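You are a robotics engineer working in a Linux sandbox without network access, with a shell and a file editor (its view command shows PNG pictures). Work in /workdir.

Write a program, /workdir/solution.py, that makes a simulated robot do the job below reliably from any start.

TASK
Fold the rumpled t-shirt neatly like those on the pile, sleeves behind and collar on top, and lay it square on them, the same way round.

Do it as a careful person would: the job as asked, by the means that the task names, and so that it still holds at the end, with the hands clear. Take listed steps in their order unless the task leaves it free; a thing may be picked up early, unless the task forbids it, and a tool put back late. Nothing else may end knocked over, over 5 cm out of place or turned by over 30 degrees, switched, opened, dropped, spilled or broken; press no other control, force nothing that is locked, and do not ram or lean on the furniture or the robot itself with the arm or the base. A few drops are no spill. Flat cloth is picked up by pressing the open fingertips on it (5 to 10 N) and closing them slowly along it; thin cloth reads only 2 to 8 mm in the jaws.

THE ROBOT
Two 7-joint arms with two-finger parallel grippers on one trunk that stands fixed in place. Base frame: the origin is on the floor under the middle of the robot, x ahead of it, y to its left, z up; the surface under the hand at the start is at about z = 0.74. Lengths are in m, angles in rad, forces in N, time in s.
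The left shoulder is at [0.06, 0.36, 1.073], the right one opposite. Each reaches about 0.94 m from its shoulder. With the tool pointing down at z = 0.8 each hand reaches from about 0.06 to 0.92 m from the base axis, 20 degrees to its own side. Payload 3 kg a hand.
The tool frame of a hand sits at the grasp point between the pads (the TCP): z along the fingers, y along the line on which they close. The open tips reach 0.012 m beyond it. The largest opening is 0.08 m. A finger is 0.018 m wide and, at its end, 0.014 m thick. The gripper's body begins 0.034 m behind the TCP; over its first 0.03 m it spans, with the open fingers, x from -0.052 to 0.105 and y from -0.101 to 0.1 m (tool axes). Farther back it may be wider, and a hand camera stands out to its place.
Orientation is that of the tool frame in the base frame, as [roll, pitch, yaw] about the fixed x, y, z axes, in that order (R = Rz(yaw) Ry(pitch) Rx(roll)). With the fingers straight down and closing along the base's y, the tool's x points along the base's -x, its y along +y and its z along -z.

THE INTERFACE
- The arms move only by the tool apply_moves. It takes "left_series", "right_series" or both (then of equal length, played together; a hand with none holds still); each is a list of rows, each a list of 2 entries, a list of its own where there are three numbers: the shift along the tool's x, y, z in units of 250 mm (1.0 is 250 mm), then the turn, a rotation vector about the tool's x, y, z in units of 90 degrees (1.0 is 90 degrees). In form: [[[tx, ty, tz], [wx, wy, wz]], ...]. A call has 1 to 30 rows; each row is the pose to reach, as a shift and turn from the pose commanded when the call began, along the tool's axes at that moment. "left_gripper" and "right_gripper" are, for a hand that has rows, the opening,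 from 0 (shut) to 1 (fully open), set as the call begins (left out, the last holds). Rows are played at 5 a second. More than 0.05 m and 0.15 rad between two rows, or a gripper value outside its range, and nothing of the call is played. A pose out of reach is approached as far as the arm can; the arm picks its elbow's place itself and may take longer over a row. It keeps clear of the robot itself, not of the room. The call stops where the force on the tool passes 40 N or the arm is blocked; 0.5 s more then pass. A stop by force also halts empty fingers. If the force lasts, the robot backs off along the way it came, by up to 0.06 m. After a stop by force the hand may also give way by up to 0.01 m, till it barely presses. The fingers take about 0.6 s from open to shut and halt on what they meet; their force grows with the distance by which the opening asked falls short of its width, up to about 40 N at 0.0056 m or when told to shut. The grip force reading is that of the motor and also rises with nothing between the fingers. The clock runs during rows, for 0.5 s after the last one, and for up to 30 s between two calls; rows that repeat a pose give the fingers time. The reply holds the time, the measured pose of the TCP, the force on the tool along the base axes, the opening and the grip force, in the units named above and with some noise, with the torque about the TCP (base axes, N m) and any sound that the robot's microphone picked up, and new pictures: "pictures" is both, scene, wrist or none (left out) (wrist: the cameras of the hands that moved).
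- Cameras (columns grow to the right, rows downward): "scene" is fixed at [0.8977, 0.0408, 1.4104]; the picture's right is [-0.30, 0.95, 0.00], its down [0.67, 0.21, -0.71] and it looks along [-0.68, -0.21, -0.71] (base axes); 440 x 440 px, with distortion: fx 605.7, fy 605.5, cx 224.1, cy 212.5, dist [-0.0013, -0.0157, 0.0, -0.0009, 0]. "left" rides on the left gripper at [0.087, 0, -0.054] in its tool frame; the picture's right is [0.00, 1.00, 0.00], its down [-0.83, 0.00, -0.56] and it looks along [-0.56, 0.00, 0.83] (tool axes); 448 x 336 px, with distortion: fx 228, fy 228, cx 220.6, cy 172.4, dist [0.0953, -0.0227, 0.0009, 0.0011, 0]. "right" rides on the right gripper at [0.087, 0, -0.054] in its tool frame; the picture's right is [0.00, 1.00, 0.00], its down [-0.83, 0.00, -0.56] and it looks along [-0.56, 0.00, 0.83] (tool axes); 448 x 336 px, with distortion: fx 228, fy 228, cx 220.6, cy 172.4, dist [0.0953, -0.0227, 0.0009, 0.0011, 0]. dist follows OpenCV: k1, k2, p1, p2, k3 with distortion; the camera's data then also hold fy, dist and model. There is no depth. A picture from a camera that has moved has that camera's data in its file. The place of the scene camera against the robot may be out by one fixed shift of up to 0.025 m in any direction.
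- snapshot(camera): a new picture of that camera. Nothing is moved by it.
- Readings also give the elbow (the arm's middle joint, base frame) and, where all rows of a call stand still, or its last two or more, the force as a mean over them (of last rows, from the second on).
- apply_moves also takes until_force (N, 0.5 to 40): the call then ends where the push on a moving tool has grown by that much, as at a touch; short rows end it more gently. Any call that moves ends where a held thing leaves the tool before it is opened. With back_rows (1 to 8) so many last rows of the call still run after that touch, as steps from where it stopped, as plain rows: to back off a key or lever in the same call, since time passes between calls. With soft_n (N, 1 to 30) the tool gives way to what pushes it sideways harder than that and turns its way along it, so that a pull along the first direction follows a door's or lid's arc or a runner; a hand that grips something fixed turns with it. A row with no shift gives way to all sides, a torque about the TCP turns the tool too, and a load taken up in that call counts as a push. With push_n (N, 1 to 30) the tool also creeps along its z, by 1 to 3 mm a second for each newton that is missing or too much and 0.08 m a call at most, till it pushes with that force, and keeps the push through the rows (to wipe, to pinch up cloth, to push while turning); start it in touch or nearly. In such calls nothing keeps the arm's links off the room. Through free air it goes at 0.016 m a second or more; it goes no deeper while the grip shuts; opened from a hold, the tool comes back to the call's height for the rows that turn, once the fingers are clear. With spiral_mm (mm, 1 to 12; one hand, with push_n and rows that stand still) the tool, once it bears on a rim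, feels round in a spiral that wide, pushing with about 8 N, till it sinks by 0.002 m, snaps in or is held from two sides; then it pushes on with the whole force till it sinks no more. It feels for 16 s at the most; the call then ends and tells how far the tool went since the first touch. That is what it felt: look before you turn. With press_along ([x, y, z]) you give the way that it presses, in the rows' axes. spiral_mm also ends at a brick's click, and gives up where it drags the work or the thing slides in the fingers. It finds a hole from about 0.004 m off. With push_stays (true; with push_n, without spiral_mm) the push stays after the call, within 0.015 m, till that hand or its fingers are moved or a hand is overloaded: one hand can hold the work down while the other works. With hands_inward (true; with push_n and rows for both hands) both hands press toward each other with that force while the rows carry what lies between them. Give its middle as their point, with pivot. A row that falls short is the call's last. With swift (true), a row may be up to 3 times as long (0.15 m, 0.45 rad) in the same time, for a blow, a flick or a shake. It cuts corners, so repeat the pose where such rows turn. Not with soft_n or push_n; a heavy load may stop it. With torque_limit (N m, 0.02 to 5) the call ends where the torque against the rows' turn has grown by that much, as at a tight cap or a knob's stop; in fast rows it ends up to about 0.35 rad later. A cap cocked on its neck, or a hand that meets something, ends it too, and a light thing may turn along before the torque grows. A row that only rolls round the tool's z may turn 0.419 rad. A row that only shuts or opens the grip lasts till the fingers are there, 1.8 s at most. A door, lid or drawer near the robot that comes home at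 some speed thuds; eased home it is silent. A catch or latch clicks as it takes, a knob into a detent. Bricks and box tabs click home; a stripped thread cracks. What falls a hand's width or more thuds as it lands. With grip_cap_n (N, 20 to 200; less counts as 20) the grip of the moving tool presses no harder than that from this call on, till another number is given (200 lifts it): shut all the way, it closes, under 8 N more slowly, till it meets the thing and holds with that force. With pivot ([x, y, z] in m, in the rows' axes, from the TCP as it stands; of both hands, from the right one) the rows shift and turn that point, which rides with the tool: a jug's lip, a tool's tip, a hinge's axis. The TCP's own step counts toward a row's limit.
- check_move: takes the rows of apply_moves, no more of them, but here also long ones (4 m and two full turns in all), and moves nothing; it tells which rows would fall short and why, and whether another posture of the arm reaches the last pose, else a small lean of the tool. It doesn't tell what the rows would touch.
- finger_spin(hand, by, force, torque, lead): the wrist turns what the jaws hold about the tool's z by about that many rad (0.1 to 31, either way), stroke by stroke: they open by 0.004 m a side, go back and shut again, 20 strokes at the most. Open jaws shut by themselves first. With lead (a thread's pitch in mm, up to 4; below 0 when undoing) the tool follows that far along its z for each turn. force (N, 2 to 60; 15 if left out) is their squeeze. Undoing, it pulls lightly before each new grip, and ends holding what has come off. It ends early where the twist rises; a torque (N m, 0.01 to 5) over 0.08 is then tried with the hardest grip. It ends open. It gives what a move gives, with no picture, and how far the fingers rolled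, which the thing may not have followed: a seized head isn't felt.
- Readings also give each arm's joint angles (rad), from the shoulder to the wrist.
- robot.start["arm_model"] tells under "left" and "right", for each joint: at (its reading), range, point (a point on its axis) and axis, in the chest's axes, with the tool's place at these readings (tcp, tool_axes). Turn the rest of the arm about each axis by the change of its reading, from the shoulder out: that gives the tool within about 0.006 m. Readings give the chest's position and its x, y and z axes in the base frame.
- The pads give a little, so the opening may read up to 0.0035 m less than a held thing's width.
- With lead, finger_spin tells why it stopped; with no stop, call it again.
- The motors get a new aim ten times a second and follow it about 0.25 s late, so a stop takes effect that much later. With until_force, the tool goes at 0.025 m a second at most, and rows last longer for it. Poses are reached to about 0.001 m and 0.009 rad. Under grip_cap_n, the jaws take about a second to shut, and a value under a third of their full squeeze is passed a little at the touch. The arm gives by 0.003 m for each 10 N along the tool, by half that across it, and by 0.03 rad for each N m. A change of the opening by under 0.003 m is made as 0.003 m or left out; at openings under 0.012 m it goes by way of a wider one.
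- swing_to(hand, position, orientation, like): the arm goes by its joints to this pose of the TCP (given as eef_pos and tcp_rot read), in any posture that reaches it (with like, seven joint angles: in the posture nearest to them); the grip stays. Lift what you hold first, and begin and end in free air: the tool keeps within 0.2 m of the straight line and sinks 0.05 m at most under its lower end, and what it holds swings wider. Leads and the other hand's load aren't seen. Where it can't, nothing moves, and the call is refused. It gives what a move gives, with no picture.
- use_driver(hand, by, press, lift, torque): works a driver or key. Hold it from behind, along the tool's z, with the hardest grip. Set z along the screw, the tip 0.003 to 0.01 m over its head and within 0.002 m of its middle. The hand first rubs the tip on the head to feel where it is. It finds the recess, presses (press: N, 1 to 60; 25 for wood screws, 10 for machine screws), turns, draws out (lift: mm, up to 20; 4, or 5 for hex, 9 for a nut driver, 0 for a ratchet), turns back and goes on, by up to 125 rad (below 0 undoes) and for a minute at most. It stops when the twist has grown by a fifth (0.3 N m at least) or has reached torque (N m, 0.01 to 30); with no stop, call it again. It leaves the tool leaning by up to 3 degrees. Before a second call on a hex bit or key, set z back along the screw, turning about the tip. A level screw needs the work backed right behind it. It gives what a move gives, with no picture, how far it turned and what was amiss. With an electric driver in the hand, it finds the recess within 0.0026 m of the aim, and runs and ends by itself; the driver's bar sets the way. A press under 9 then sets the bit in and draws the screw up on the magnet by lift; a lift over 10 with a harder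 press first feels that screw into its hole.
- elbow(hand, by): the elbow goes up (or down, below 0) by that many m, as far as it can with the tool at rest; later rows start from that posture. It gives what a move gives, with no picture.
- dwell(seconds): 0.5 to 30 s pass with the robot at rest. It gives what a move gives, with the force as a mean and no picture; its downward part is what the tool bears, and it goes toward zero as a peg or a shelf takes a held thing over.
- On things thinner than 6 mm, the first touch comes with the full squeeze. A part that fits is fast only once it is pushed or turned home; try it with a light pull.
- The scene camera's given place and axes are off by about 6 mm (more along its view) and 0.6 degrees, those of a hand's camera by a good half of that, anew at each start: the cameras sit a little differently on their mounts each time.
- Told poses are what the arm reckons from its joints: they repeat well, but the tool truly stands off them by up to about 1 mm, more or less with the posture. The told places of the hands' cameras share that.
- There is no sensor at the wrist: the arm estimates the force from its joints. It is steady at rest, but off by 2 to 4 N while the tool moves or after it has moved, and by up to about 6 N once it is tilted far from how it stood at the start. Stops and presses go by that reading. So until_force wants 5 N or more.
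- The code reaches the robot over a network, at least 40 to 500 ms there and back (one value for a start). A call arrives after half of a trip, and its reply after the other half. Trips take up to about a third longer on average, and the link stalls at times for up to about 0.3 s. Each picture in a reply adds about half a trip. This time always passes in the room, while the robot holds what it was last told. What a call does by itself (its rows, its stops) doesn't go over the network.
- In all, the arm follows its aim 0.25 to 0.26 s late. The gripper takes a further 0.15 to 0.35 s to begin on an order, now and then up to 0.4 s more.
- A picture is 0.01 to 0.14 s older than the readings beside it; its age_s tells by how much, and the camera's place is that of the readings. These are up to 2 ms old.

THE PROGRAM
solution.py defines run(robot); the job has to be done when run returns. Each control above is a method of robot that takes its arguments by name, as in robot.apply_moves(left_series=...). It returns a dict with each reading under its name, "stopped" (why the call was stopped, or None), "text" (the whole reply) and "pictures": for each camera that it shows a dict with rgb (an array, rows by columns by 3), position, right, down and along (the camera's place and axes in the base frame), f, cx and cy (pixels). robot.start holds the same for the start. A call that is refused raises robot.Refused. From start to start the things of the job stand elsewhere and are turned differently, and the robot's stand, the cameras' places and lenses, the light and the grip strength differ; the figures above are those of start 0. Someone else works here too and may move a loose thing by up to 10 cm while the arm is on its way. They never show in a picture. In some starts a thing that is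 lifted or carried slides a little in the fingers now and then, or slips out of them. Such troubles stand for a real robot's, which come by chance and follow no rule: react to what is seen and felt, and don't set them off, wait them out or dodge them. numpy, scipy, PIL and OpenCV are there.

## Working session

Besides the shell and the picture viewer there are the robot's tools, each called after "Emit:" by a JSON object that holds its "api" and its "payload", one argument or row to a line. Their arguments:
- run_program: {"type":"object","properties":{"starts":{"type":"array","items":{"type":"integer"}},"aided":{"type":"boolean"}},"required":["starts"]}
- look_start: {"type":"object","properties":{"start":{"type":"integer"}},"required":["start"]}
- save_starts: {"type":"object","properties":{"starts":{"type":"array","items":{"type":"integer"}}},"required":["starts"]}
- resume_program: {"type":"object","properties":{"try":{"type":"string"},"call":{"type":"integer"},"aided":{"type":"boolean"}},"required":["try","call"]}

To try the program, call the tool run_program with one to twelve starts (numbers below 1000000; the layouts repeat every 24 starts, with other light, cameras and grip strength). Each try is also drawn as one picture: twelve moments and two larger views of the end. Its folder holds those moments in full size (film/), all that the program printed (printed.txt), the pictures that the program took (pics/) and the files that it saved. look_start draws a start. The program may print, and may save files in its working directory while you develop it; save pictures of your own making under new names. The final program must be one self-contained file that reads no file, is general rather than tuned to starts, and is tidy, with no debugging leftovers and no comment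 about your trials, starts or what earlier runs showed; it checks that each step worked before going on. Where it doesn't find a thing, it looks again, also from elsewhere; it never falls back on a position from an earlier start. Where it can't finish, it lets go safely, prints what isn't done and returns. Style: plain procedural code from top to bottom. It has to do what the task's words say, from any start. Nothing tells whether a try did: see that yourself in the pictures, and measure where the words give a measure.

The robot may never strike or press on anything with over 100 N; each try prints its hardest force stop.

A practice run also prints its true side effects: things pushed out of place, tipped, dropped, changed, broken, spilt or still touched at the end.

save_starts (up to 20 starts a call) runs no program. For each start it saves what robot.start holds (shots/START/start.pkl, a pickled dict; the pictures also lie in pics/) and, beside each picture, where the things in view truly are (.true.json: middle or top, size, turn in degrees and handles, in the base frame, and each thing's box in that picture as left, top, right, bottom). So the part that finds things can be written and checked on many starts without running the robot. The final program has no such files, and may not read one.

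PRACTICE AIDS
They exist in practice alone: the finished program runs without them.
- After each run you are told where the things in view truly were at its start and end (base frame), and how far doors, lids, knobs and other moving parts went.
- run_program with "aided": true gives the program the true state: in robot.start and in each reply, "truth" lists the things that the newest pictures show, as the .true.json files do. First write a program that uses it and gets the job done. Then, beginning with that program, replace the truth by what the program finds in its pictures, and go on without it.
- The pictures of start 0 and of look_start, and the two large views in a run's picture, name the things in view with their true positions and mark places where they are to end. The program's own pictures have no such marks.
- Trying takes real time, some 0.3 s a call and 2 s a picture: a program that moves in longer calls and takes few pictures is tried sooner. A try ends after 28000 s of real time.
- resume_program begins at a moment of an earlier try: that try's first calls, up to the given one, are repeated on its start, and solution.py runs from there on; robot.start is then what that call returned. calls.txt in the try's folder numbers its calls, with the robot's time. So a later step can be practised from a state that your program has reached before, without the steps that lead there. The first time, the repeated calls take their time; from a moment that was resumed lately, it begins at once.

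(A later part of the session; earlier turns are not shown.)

View /workdir/tmp/m0.png

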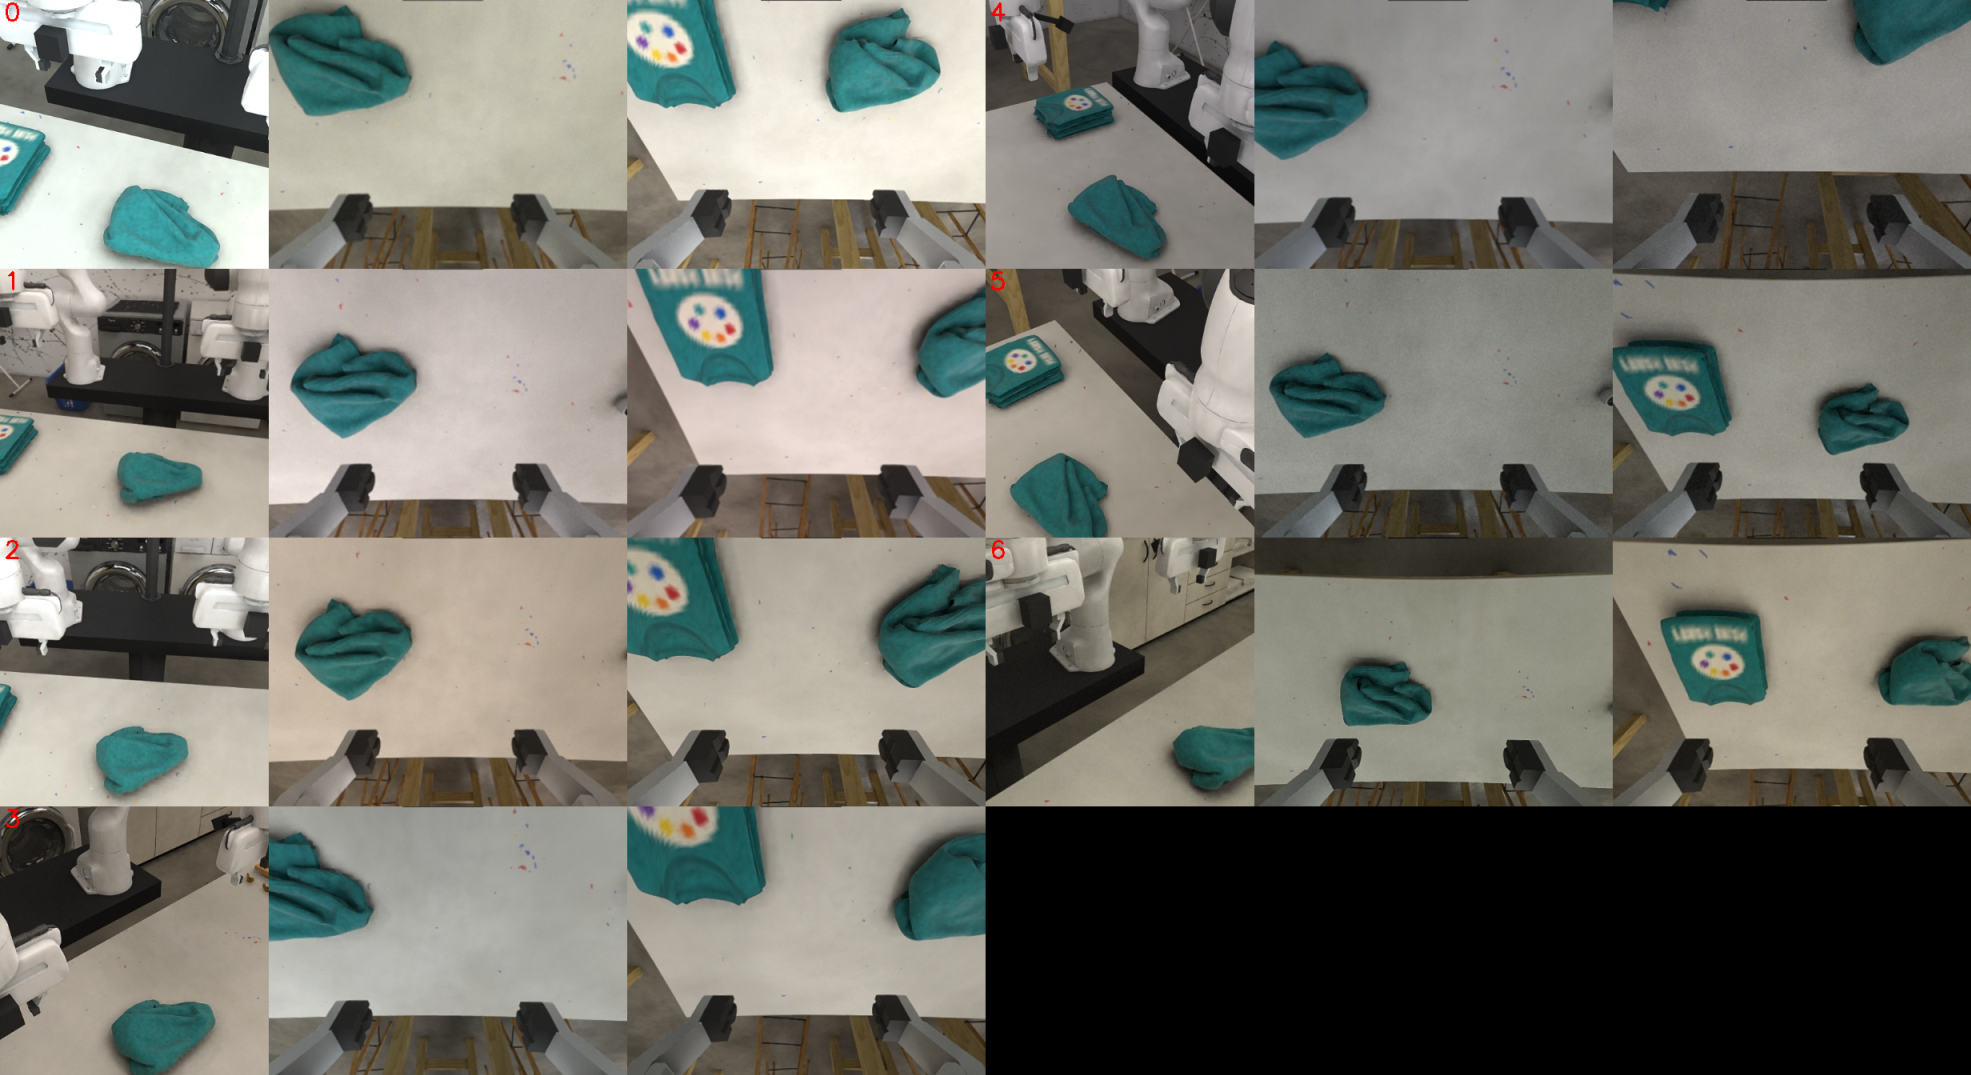

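View /workdir/tmp/m1.png

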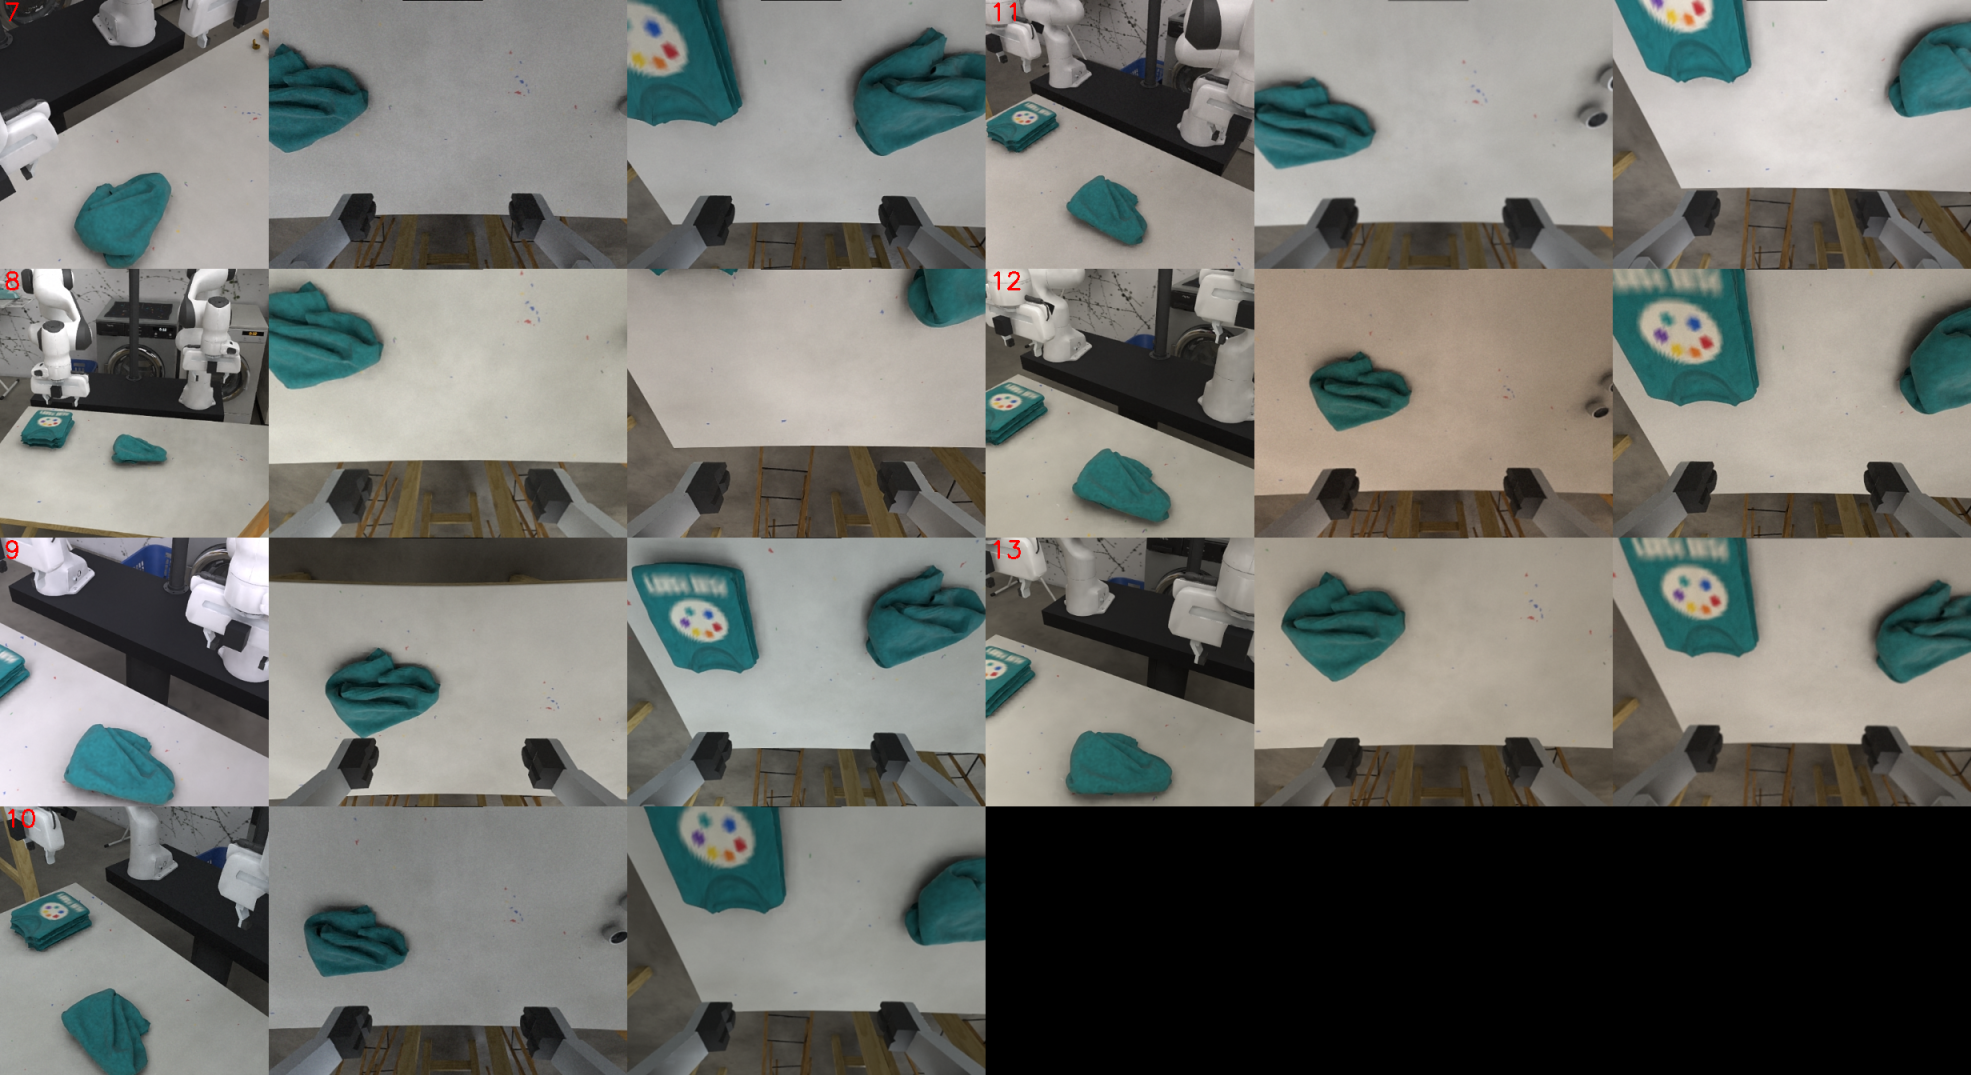

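View /workdir/tmp/m2.png

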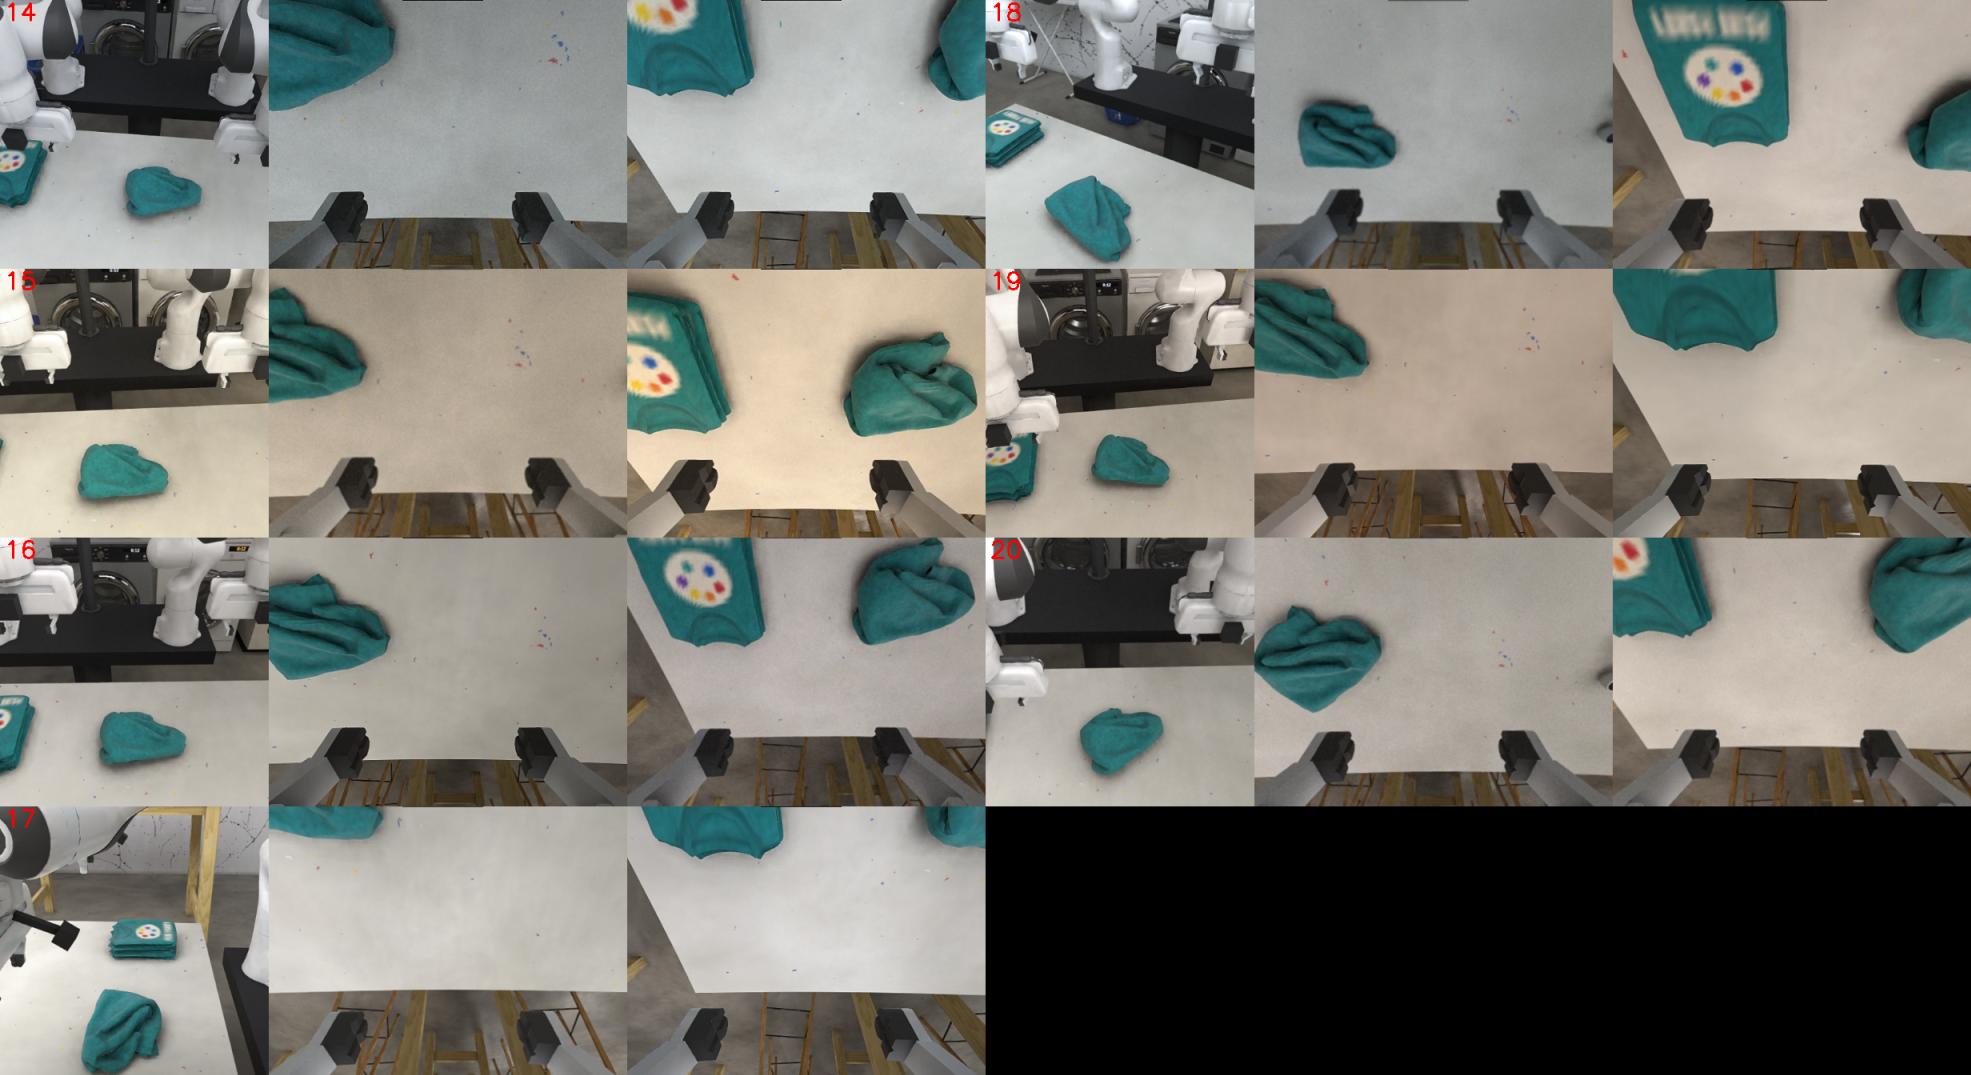

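View /workdir/tmp/m3.png

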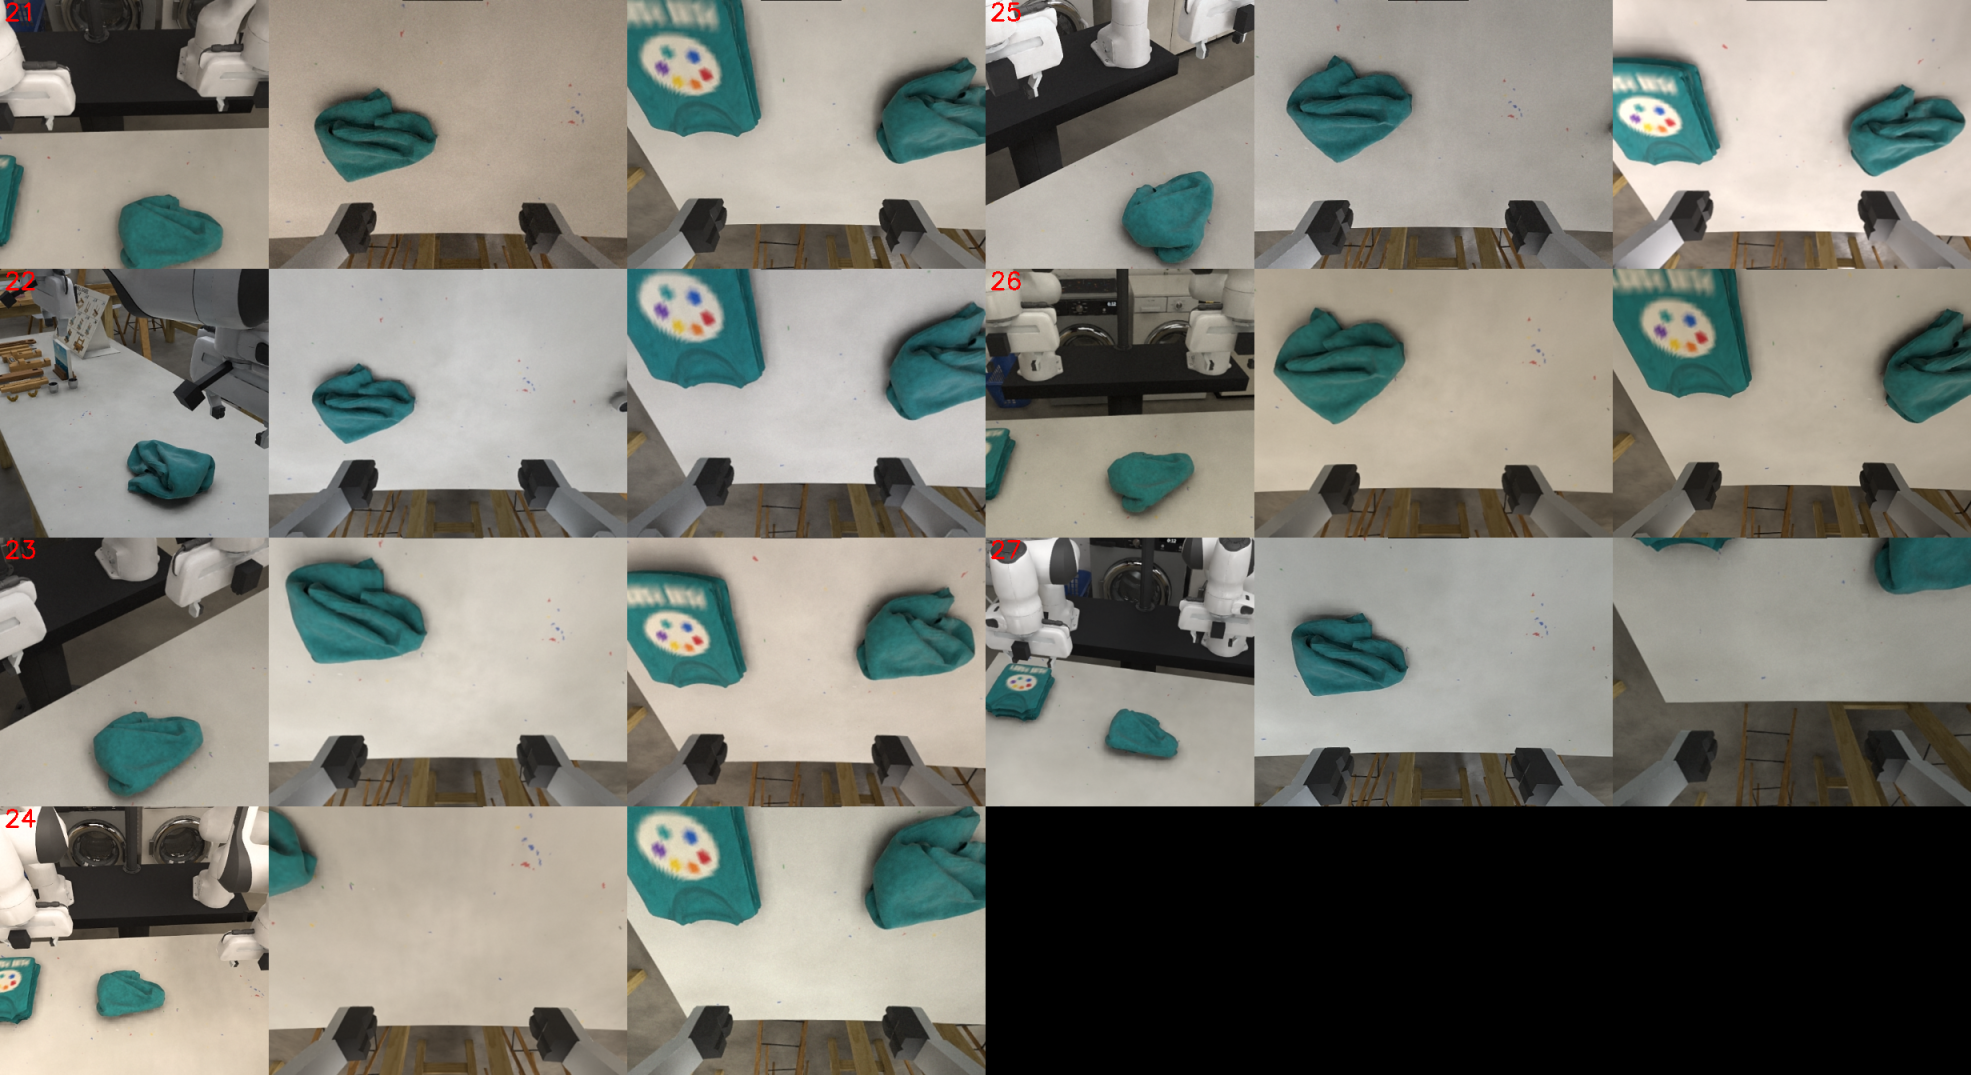

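```bash
cd /workdir; python3 -c "
import json,pickle,numpy as np
for s in range(28):
    T={}
    for c in ['scene','left','right']:
        for t in json.load(open(f'shots/{s}/pics/000_{c}.true.json'))['things']:
            T[(t['name'],t['centre'][2])]=t
    d=pickle.load(open(f'shots/{s}/start.pkl','rb'))
    print(s, 'cam',d['pictures']['scene']['position'],d['pictures']['scene']['f'],d['pictures']['left']['f'],d['pictures']['right']['f'],d['chest position'])
    for k,t in T.items():
        if 'own_corners' in t: print('   ',t['name'],t['centre'],t['own_corners'],t['neck'],t['lies_open'],t['top_z'])
        elif t['centre'][2]>0.78 or 'folded' not in t['name']: print('   ',t['name'],t['centre'],t['size'],t['yaw'])
"
```

```text
0 cam [0.8977 0.0408 1.4104] 605.7 228.0 228.0 [0.0001, -0.0002, 1.073]
    teal t-shirt [0.524, -0.056, 0.77] [[0.49, -0.042, 0.741], [0.503, 0.015, 0.742], [0.482, -0.021, 0.763], [0.558, -0.059, 0.741]] [0.561, 0.005, 0.742] 0.2 0.818
    folded teal t-shirt [0.487, -0.442, 0.792] [0.189, 0.229, 0.021] -90.0
1 cam [1.1475 0.0926 1.3002] 452.1 228.0 228.0 [-0.0001, -0.0002, 1.0731]
    teal t-shirt [0.63, 0.047, 0.77] [[0.593, 0.047, 0.741], [0.585, 0.105, 0.742], [0.578, 0.064, 0.763], [0.662, 0.057, 0.741]] [0.642, 0.118, 0.743] 0.21 0.818
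    folded teal t-shirt [0.587, -0.442, 0.792] [0.189, 0.229, 0.021] -90.0
2 cam [1.0316 0.0437 1.3784] 478.3 228.0 228.0 [0.0001, 0.0002, 1.0729]
    teal t-shirt [0.656, 0.012, 0.77] [[0.62, 0.009, 0.741], [0.604, 0.065, 0.742], [0.603, 0.023, 0.763], [0.687, 0.027, 0.741]] [0.66, 0.084, 0.743] 0.21 0.818
    folded teal t-shirt [0.587, -0.442, 0.792] [0.189, 0.229, 0.021] -90.0
3 cam [ 0.899  -0.2148  1.4215] 605.7 228.0 228.0 [-0.0001, -0.0001, 1.0729]
    teal t-shirt [0.593, 0.082, 0.77] [[0.561, 0.1, 0.741], [0.581, 0.155, 0.742], [0.556, 0.122, 0.763], [0.626, 0.075, 0.741]] [0.638, 0.138, 0.743] 0.21 0.818
    folded teal t-shirt [0.487, -0.342, 0.792] [0.189, 0.229, 0.021] -90.0
4 cam [0.79   0.7162 1.3705] 605.7 228.0 228.0 [0.0, 0.0001, 1.0729]
    teal t-shirt [0.529, 0.201, 0.77] [[0.492, 0.204, 0.741], [0.487, 0.262, 0.742], [0.478, 0.221, 0.763], [0.562, 0.21, 0.741]] [0.545, 0.271, 0.743] 0.21 0.818
    folded teal t-shirt [0.437, -0.242, 0.792] [0.189, 0.229, 0.021] -90.0
5 cam [0.7109 0.5031 1.4883] 605.7 228.0 228.0 [0.0001, 0.0002, 1.0731]
    teal t-shirt [0.623, 0.12, 0.77] [[0.588, 0.13, 0.741], [0.595, 0.189, 0.742], [0.578, 0.151, 0.763], [0.657, 0.121, 0.741]] [0.654, 0.185, 0.743] 0.21 0.818
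    folded teal t-shirt [0.537, -0.292, 0.792] [0.189, 0.229, 0.021] -90.0
6 cam [ 0.8516 -0.2593  1.3352] 605.7 228.0 228.0 [-0.0001, 0.0001, 1.0731]
    teal t-shirt [0.577, 0.275, 0.77] [[0.548, 0.298, 0.741], [0.577, 0.349, 0.742], [0.546, 0.32, 0.763], [0.609, 0.264, 0.741]] [0.63, 0.324, 0.743] 0.21 0.818
    folded teal t-shirt [0.537, -0.192, 0.792] [0.189, 0.229, 0.021] -90.0
7 cam [ 0.8267 -0.2221  1.4615] 605.7 228.0 228.0 [0.0, -0.0001, 1.0731]
    teal t-shirt [0.565, -0.056, 0.77] [[0.529, -0.053, 0.741], [0.525, 0.006, 0.742], [0.515, -0.035, 0.763], [0.598, -0.049, 0.741]] [0.584, 0.013, 0.743] 0.21 0.818
    folded teal t-shirt [0.487, -0.442, 0.792] [0.189, 0.229, 0.021] -90.0
8 cam [1.732  0.2775 1.7065] 605.7 228.0 228.0 [-0.0001, 0.0002, 1.0731]
    teal t-shirt [0.534, 0.105, 0.77] [[0.499, 0.116, 0.741], [0.507, 0.174, 0.742], [0.489, 0.136, 0.763], [0.568, 0.105, 0.741]] [0.566, 0.169, 0.742] 0.21 0.818
    folded teal t-shirt [0.437, -0.292, 0.792] [0.189, 0.229, 0.021] -90.0
9 cam [0.8543 0.4907 1.4193] 597.6 228.0 228.0 [0.0, -0.0002, 1.0733]
    teal t-shirt [0.537, 0.244, 0.77] [[0.501, 0.25, 0.741], [0.501, 0.309, 0.742], [0.488, 0.269, 0.763], [0.571, 0.25, 0.741]] [0.56, 0.313, 0.743] 0.21 0.818
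    folded teal t-shirt [0.537, -0.192, 0.792] [0.189, 0.229, 0.021] -90.0
10 cam [0.8599 0.5413 1.406 ] 525.3 228.0 228.0 [-0.0, -0.0, 1.0731]
    teal t-shirt [0.648, 0.15, 0.77] [[0.616, 0.168, 0.741], [0.636, 0.223, 0.742], [0.611, 0.19, 0.763], [0.681, 0.143, 0.741]] [0.693, 0.205, 0.742] 0.21 0.818
    folded teal t-shirt [0.537, -0.292, 0.792] [0.189, 0.229, 0.021] -90.0
11 cam [0.899  0.6213 1.4008] 465.6 228.0 228.0 [-0.0001, -0.0, 1.0731]
    teal t-shirt [0.544, 0.29, 0.77] [[0.511, 0.304, 0.741], [0.525, 0.361, 0.742], [0.503, 0.326, 0.763], [0.578, 0.286, 0.741]] [0.583, 0.35, 0.743] 0.21 0.818
    folded teal t-shirt [0.437, -0.192, 0.792] [0.189, 0.229, 0.021] -90.0
12 cam [0.918  0.5589 1.3332] 519.9 228.0 228.0 [-0.0001, -0.0001, 1.0729]
    teal t-shirt [0.523, 0.257, 0.77] [[0.488, 0.267, 0.741], [0.495, 0.325, 0.742], [0.478, 0.287, 0.763], [0.557, 0.259, 0.741]] [0.554, 0.322, 0.743] 0.21 0.818
    folded teal t-shirt [0.487, -0.192, 0.792] [0.189, 0.229, 0.021] -90.0
13 cam [1.026  0.3133 1.3619] 528.1 228.0 228.0 [-0.0001, 0.0001, 1.0733]
    teal t-shirt [0.665, 0.102, 0.77] [[0.629, 0.102, 0.741], [0.619, 0.16, 0.742], [0.613, 0.119, 0.763], [0.698, 0.113, 0.741]] [0.676, 0.173, 0.743] 0.21 0.818
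    folded teal t-shirt [0.587, -0.342, 0.792] [0.189, 0.229, 0.021] -90.0
14 cam [0.9741 0.0599 1.454 ] 442.9 228.0 228.0 [0.0001, -0.0, 1.073]
    teal t-shirt [0.565, 0.065, 0.77] [[0.529, 0.072, 0.741], [0.531, 0.131, 0.742], [0.517, 0.092, 0.763], [0.599, 0.069, 0.741]] [0.59, 0.132, 0.743] 0.21 0.818
    folded teal t-shirt [0.537, -0.392, 0.792] [0.189, 0.229, 0.021] -90.0
15 cam [0.9694 0.1563 1.4013] 477.8 228.0 228.0 [-0.0, -0.0, 1.073]
    teal t-shirt [0.572, 0.118, 0.77] [[0.539, 0.134, 0.741], [0.557, 0.19, 0.742], [0.533, 0.156, 0.763], [0.606, 0.113, 0.741]] [0.614, 0.176, 0.743] 0.21 0.818
    folded teal t-shirt [0.537, -0.292, 0.792] [0.189, 0.229, 0.021] -90.0
16 cam [1.0235 0.1869 1.3941] 481.7 228.0 228.0 [-0.0001, -0.0001, 1.073]
    teal t-shirt [0.562, 0.184, 0.77] [[0.527, 0.197, 0.741], [0.539, 0.255, 0.742], [0.519, 0.218, 0.763], [0.596, 0.183, 0.741]] [0.597, 0.247, 0.743] 0.21 0.818
    folded teal t-shirt [0.537, -0.192, 0.792] [0.189, 0.229, 0.021] -90.0
17 cam [0.4147 0.5271 1.3182] 558.5 228.0 228.0 [0.0001, 0.0001, 1.073]
    teal t-shirt [0.469, -0.084, 0.77] [[0.441, -0.061, 0.741], [0.471, -0.01, 0.742], [0.44, -0.038, 0.763], [0.501, -0.097, 0.741]] [0.523, -0.037, 0.743] 0.21 0.818
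    folded teal t-shirt [0.437, -0.492, 0.792] [0.189, 0.229, 0.021] -90.0
18 cam [1.0998 0.3481 1.3077] 494.5 228.0 228.0 [-0.0001, -0.0001, 1.0729]
    teal t-shirt [0.735, 0.032, 0.77] [[0.708, 0.056, 0.741], [0.739, 0.106, 0.742], [0.707, 0.079, 0.763], [0.767, 0.019, 0.741]] [0.791, 0.077, 0.743] 0.21 0.818
    folded teal t-shirt [0.637, -0.392, 0.792] [0.189, 0.229, 0.021] -90.0
19 cam [1.0206 0.0112 1.443 ] 441.8 228.0 228.0 [0.0, 0.0, 1.0729]
    teal t-shirt [0.566, 0.059, 0.77] [[0.539, 0.083, 0.741], [0.571, 0.133, 0.742], [0.539, 0.106, 0.763], [0.597, 0.045, 0.741]] [0.622, 0.103, 0.743] 0.21 0.818
    folded teal t-shirt [0.537, -0.292, 0.792] [0.189, 0.229, 0.021] -90.0
20 cam [0.8847 0.0334 1.5005] 494.7 228.0 228.0 [0.0, 0.0, 1.0731]
    teal t-shirt [0.575, 0.059, 0.77] [[0.539, 0.055, 0.741], [0.523, 0.112, 0.742], [0.521, 0.071, 0.763], [0.606, 0.073, 0.741]] [0.579, 0.131, 0.743] 0.21 0.818
    folded teal t-shirt [0.537, -0.392, 0.792] [0.189, 0.229, 0.021] -90.0
21 cam [0.8437 0.1242 1.4432] 528.3 228.0 228.0 [0.0002, -0.0, 1.073]
    teal t-shirt [0.572, 0.179, 0.77] [[0.537, 0.189, 0.741], [0.545, 0.248, 0.742], [0.527, 0.21, 0.763], [0.606, 0.179, 0.741]] [0.604, 0.243, 0.742] 0.21 0.818
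    folded teal t-shirt [0.487, -0.242, 0.792] [0.189, 0.229, 0.021] -90.0
22 cam [ 0.2315 -0.4432  1.282 ] 605.7 228.0 228.0 [0.0001, -0.0001, 1.073]
    teal t-shirt [0.627, 0.129, 0.77] [[0.591, 0.136, 0.741], [0.591, 0.194, 0.742], [0.578, 0.155, 0.763], [0.661, 0.134, 0.741]] [0.65, 0.197, 0.743] 0.21 0.818
    folded teal t-shirt [0.537, -0.292, 0.792] [0.189, 0.229, 0.021] -90.0
23 cam [ 0.8919 -0.2103  1.4407] 605.7 228.0 228.0 [0.0, -0.0002, 1.073]
    teal t-shirt [0.596, -0.004, 0.77] [[0.564, 0.014, 0.741], [0.584, 0.069, 0.742], [0.558, 0.036, 0.763], [0.629, -0.01, 0.741]] [0.64, 0.052, 0.743] 0.21 0.818
    folded teal t-shirt [0.587, -0.442, 0.792] [0.189, 0.229, 0.021] -90.0
24 cam [ 0.8675 -0.0209  1.5191] 415.9 228.0 228.0 [-0.0001, 0.0001, 1.073]
    teal t-shirt [0.524, -0.056, 0.77] [[0.49, -0.042, 0.741], [0.503, 0.015, 0.742], [0.482, -0.021, 0.763], [0.558, -0.059, 0.741]] [0.561, 0.005, 0.742] 0.2 0.818
    folded teal t-shirt [0.487, -0.442, 0.792] [0.189, 0.229, 0.021] -90.0
25 cam [ 0.9134 -0.2922  1.3691] 605.7 228.0 228.0 [0.0001, -0.0, 1.0729]
    teal t-shirt [0.63, 0.047, 0.77] [[0.593, 0.047, 0.741], [0.585, 0.105, 0.742], [0.578, 0.064, 0.763], [0.662, 0.057, 0.741]] [0.642, 0.118, 0.743] 0.21 0.818
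    folded teal t-shirt [0.587, -0.442, 0.792] [0.189, 0.229, 0.021] -90.0
26 cam [ 1.095  -0.0723  1.315 ] 462.2 228.0 228.0 [-0.0002, -0.0, 1.0731]
    teal t-shirt [0.656, 0.012, 0.77] [[0.62, 0.008, 0.741], [0.604, 0.065, 0.742], [0.603, 0.023, 0.763], [0.687, 0.027, 0.741]] [0.66, 0.084, 0.743] 0.21 0.818
    folded teal t-shirt [0.587, -0.442, 0.792] [0.189, 0.229, 0.021] -90.0
27 cam [1.2913 0.1711 1.6869] 605.7 228.0 228.0 [-0.0001, 0.0001, 1.0728]
    teal t-shirt [0.593, 0.082, 0.77] [[0.561, 0.1, 0.741], [0.581, 0.155, 0.742], [0.556, 0.122, 0.763], [0.626, 0.075, 0.741]] [0.638, 0.138, 0.743] 0.21 0.818
    folded teal t-shirt [0.487, -0.342, 0.792] [0.189, 0.229, 0.021] -90.0
```

```bash
cd /workdir; which gcc g++ cc clang; python3 --version; python3 -c "import matplotlib" ; python3 -c "import numba"; mkdir -p dev; cat > dev/lib.py <<'EOF'
import time, pickle
import numpy as np
import cv2
from scipy.spatial.transform import Rotation as Rot

HANDS = ("left", "right")
SIDE = {"left": 1.0, "right": -1.0}
DOWN = np.array([[-1.0, 0, 0], [0, 1.0, 0], [0, 0, -1.0]])
S = {}

def rz(a): return Rot.from_euler("z", a, degrees=True).as_matrix()
def ry(a): return Rot.from_euler("y", a, degrees=True).as_matrix()
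def rx(a): return Rot.from_euler("x", a, degrees=True).as_matrix()

def begin(robot):
    S["robot"] = robot; S["last"] = robot.start; S["cmd"] = {}; S["t0"] = time.time(); S["n"] = 0
    for h in HANDS: S["cmd"][h] = measured(h)

def measured(h):
    r = S["last"]
    return np.array(r[h + "_eef_pos"], float), Rot.from_euler("xyz", r[h + "_tcp_rot"]).as_matrix()

def note(tag=""):
    r = S["last"]
    s = f"[{tag}] t={r['clock']:.1f} real={time.time()-S['t0']:.0f} stop={r['stopped']}"
    for h in HANDS:
        s += f" | {h[0]} {np.round(r[h+'_eef_pos'],3).tolist()} F{r[h+'_ft_force']} w={r[h+'_width']} g={r[h+'_grasp_force']}"
    print(s, flush=True)

def truth(tag=""):
    for t in S["last"].get("truth", []) or []:
        if "own_corners" in t: print("   truth", tag, {k: t[k] for k in ("centre", "own_corners", "neck", "lies_open", "top_z")}); break

def play(paths, grip=None, **kw):
    """paths: hand -> list of (p, R)"""
    n = len(next(iter(paths.values())))
    for i in range(0, n, 30):
        a = dict(kw)
        for h, path in paths.items():
            p0, R0 = S["cmd"][h]
            a[h + "_series"] = [[(R0.T @ (p - p0) / 0.25).tolist(), (Rot.from_matrix(R0.T @ R).as_rotvec() / (np.pi / 2)).tolist()] for p, R in path[i:i + 30]]
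            if grip and h in grip and i == 0: a[h + "_gripper"] = float(grip[h])
        r = S["last"] = S["robot"].apply_moves(**a)
        for h, path in paths.items():
            want = path[i:i + 30][-1]; got = measured(h)
            off = np.linalg.norm(want[0] - got[0]) > 0.004 or Rot.from_matrix(want[1].T @ got[1]).magnitude() > 0.03
            S["cmd"][h] = got if (off or r["stopped"] or "push_n" in kw) else want
            if off and not kw: print("   OFF", h, np.round(want[0], 3), np.round(got[0], 3), round(Rot.from_matrix(want[1].T @ got[1]).magnitude(), 3), r["text"][-300:] if r["stopped"] else "")
        if r["stopped"]: break
    return r

def go(goals, step=0.045, turn=0.14, grip=None, hold=0, **kw):
    """goals: hand -> (p, R) or list of them (way points, the same number for both hands)."""
    goals = {h: (g if isinstance(g, list) else [g]) for h, g in goals.items()}
    cur = {h: S["cmd"][h] for h in goals}; paths = {h: [] for h in goals}
    for k in range(len(next(iter(goals.values())))):
        nxt = {h: (np.array(g[k][0], float), cur[h][1] if g[k][1] is None else g[k][1]) for h, g in goals.items()}
        rv = {h: Rot.from_matrix(cur[h][1].T @ nxt[h][1]).as_rotvec() for h in goals}
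        n = max(1, *[int(np.ceil(max(np.linalg.norm(nxt[h][0] - cur[h][0]) / step, np.linalg.norm(rv[h]) / turn))) for h in goals])
        for h in goals:
            paths[h] += [(cur[h][0] + (nxt[h][0] - cur[h][0]) * j / n, cur[h][1] @ Rot.from_rotvec(rv[h] * j / n).as_matrix()) for j in range(1, n + 1)]
        cur = nxt
    for h in goals: paths[h] += [paths[h][-1]] * hold
    return play(paths, grip, **kw)

def jaws(grip, rows=3, **kw):
    return play({h: [S["cmd"][h]] * rows for h in grip}, grip, **kw)

def snap(cam, tag=None):
    r = S["last"] = S["robot"].snapshot(camera=cam)
    pic = r["pictures"][cam]
    if tag:
        pickle.dump({"pic": pic, "truth": r.get("truth")}, open(f"{tag}.pkl", "wb"))
        cv2.imwrite(f"{tag}.png", pic["rgb"][:, :, ::-1])
    return pic

def cam_pose(pos, along, down):
    """tool pose that puts the hand camera at pos, looking along, picture's down near 'down'."""
    a = np.array(along, float); a /= np.linalg.norm(a)
    d = np.array(down, float); d -= a * (d @ a); d /= np.linalg.norm(d)
    r = np.cross(d, a)
    T = np.array([[0, 1, 0], [-0.8267, 0, -0.5626], [-0.5626, 0, 0.8267]]).T
    R = np.column_stack([r, d, a]) @ np.linalg.inv(T)
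    R = Rot.from_matrix(R).as_matrix()
    return np.array(pos, float) - R @ np.array([0.087, 0, -0.054]), R

def project(pic, P):
    P = np.asarray(P, float) - pic["position"]
    z = P @ pic["along"]; zz = np.maximum(z, 1e-6)
    x, y = P @ pic["right"] / zz, P @ pic["down"] / zz
    k1, k2, p1, p2, k3 = pic["dist"]
    r2 = x * x + y * y
    g = 1 + k1 * r2 + k2 * r2 ** 2 + k3 * r2 ** 3
    u = (x * g + 2 * p1 * x * y + p2 * (r2 + 2 * x * x)) * pic["f"] + pic["cx"]
    v = (y * g + p1 * (r2 + 2 * y * y) + 2 * p2 * x * y) * pic["fy"] + pic["cy"]
    bad = (z < 0.02) | (r2 > 2.2)
    return np.stack([np.where(bad, -1e4, u), np.where(bad, -1e4, v)], -1)

def rays(pic, uv):
    K = np.array([[pic["f"], 0, pic["cx"]], [0, pic["fy"], pic["cy"]], [0, 0, 1]])
    xy = cv2.undistortPoints(np.asarray(uv, float).reshape(-1, 1, 2), K, np.asarray(pic["dist"], float)).reshape(-1, 2)
    d = xy[:, :1] * pic["right"] + xy[:, 1:] * pic["down"] + pic["along"]
    return d / np.linalg.norm(d, axis=1, keepdims=True)

def ortho(pic, z, x0=0.1, x1=1.1, y0=-0.7, y1=0.9, res=0.002):
    """top view: up = +x, left = +y"""
    X, Y = np.meshgrid(np.arange(x1, x0, -res), np.arange(y1, y0, -res), indexing="ij")
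    uv = project(pic, np.stack([X, Y, np.full_like(X, z)], -1)).astype(np.float32)
    return cv2.remap(pic["rgb"], uv[..., 0], uv[..., 1], cv2.INTER_LINEAR)
EOF
cat > dev/e1.py <<'EOF'

def run(robot):
    begin(robot); note("start"); truth()
    go({"left": cam_pose([0.5, 0.3, 1.45], [0, 0, -1], [1, 0, 0]), "right": cam_pose([0.5, -0.25, 1.45], [0, 0, -1], [1, 0, 0])}); note("survey")
    snap("left", "a_left"); note("snap"); snap("right", "a_right"); note("snap"); truth()
    c = [t for t in S["last"]["truth"] if "own_corners" in t][0]["centre"]
    go({"left": ([c[0], c[1], 0.95], rz(-45) @ DOWN), "right": ([0.4, -0.4, 1.1], DOWN)}); note("above")
    snap("left", "b_left")
    go({"left": ([c[0], c[1], 0.80], None)}); note("near")
    r = go({"left": ([c[0], c[1], 0.74], None)}, step=0.005, until_force=6); note("touch"); print(r["text"])
    r = jaws({"left": 0}, 6); note("shut"); print(r["text"])
    snap("left", "c_left")
    go({"left": ([c[0], c[1], 1.35], None), "right": cam_pose([0.5, c[1] - 0.45, 1.05], [0, 1, 0], [0, 0, 1])}); note("lifted")
    snap("right", "d_right"); truth(); snap("scene", "d_scene"); snap("left", "d_left")
    S["last"] = robot.dwell(seconds=2); note("dwell")
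    snap("right", "e_right"); truth()
EOF
cat dev/lib.py dev/e1.py > solution.py
```

```text
Python 3.13.15
which: no gcc in (/usr/local/sbin:/usr/local/bin:/usr/sbin:/usr/bin:/sbin:/bin)
which: no g++ in (/usr/local/sbin:/usr/local/bin:/usr/sbin:/usr/bin:/sbin:/bin)
which: no cc in (/usr/local/sbin:/usr/local/bin:/usr/sbin:/usr/bin:/sbin:/bin)
which: no clang in (/usr/local/sbin:/usr/local/bin:/usr/sbin:/usr/bin:/sbin:/bin)
Traceback (most recent call last):
  File "<string>", line 1, in <module>
    import matplotlib
ModuleNotFoundError: No module named 'matplotlib'
Traceback (most recent call last):
  File "<string>", line 1, in <module>
    import numba
ModuleNotFoundError: No module named 'numba'
```

Emit:
{"api": "run_program", "payload": {
  "starts": [8],
  "aided": true
}}

```text
start 8: the program crashed; ended at 3 s after 2 calls; force stops 0; side effects: none; picture: runs/004_start8/film.png
truly, at the start (base frame, m): teal t-shirt middle [0.534, 0.105, 0.77], its own corners (two of the hem, then the upper outer ends) [[0.499, 0.116, 0.741], [0.507, 0.174, 0.742], [0.489, 0.136, 0.763], [0.568, 0.105, 0.741]], the middle of its top edge [0.566, 0.169, 0.742], 21% lying open; folded teal t-shirt middle [0.437, -0.292, 0.792], turned -90.0 degrees; folded teal t-shirt middle [0.45, -0.293, 0.771], turned -89.0 degrees; folded teal t-shirt middle [0.441, -0.29, 0.75], turned -91.0 degrees
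truly, at the end (base frame, m): teal t-shirt middle [0.534, 0.105, 0.77], its own corners (two of the hem, then the upper outer ends) [[0.499, 0.116, 0.741], [0.507, 0.174, 0.742], [0.489, 0.136, 0.763], [0.568, 0.105, 0.741]], the middle of its top edge [0.566, 0.169, 0.742], 21% lying open
[start] t=0.0 real=0 stop=None | l [0.502, 0.374, 1.104] F[0.0, 0.0, 0.0] w=0.08 g=0.1 | r [0.637, -0.14, 1.039] F[0.0, 0.0, 0.0] w=0.08 g=0.0
   truth  {'centre': [0.534, 0.105, 0.77], 'own_corners': [[0.499, 0.116, 0.741], [0.507, 0.174, 0.742], [0.489, 0.136, 0.763], [0.568, 0.105, 0.741]], 'neck': [0.566, 0.169, 0.742], 'lies_open': 0.21, 'top_z': 0.818}
   OFF left [0.542 0.3   1.356] [0.54  0.303 1.348] 0.027 
   OFF right [ 0.542 -0.25   1.356] [ 0.546 -0.243  1.336] 0.038 
[survey] t=2.7 real=4 stop=None | l [0.54, 0.303, 1.348] F[-1.9, 0.8, 0.1] w=0.08 g=0.1 | r [0.546, -0.243, 1.336] F[-1.2, 2.5, 0.3] w=0.08 g=0.1
Traceback (most recent call last):
  File "solution.py", line 114, in run
    snap("left", "a_left"); note("snap"); snap("right", "a_right"); note("snap"); truth()
                            ~~~~^^^^^^^^
  File "solution.py", line 25, in note
    s = f"[{tag}] t={r['clock']:.1f} real={time.time()-S['t0']:.0f} stop={r['stopped']}"
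                     ~^^^^^^^^^
KeyError: 'clock'
```

```bash
cd /workdir; python3 - <<'EOF'
s=open('dev/lib.py').read()
s=s.replace('''    r = S["last"] = S["robot"].snapshot(camera=cam)
''','''    r = S["robot"].snapshot(camera=cam)
    if "truth" in r: S["last"]["truth"] = r["truth"]
''')
open('dev/lib.py','w').write(s)
s=open('dev/e1.py').read()
s=s.replace('''note("survey")
''','''note("survey"); print(S["last"]["text"])
    S["last"] = robot.dwell(seconds=1); note("dwell")
''')
open('dev/e1.py','w').write(s)
EOF
cat dev/lib.py dev/e1.py > solution.py; ls -R runs/004_start8; cat runs/004_start8/calls.txt | cut -c1-300
```

```text
runs/004_start8:
a_left.pkl
a_left.png
calls.txt
film
film.png
pics
printed.txt
solution.py

runs/004_start8/film:
00_0s.png
01_0s.png
02_0s.png
03_0s.png
04_0s.png
05_0s.png
06_3s.png
07_3s.png
08_3s.png
09_3s.png
10_3s.png
11_3s.png

runs/004_start8/pics:
000_left.json
000_left.png
000_right.json
000_right.png
000_scene.json
000_scene.png
002_left.json
002_left.png
1 2.7 s apply_moves
2 2.8 s snapshot
```

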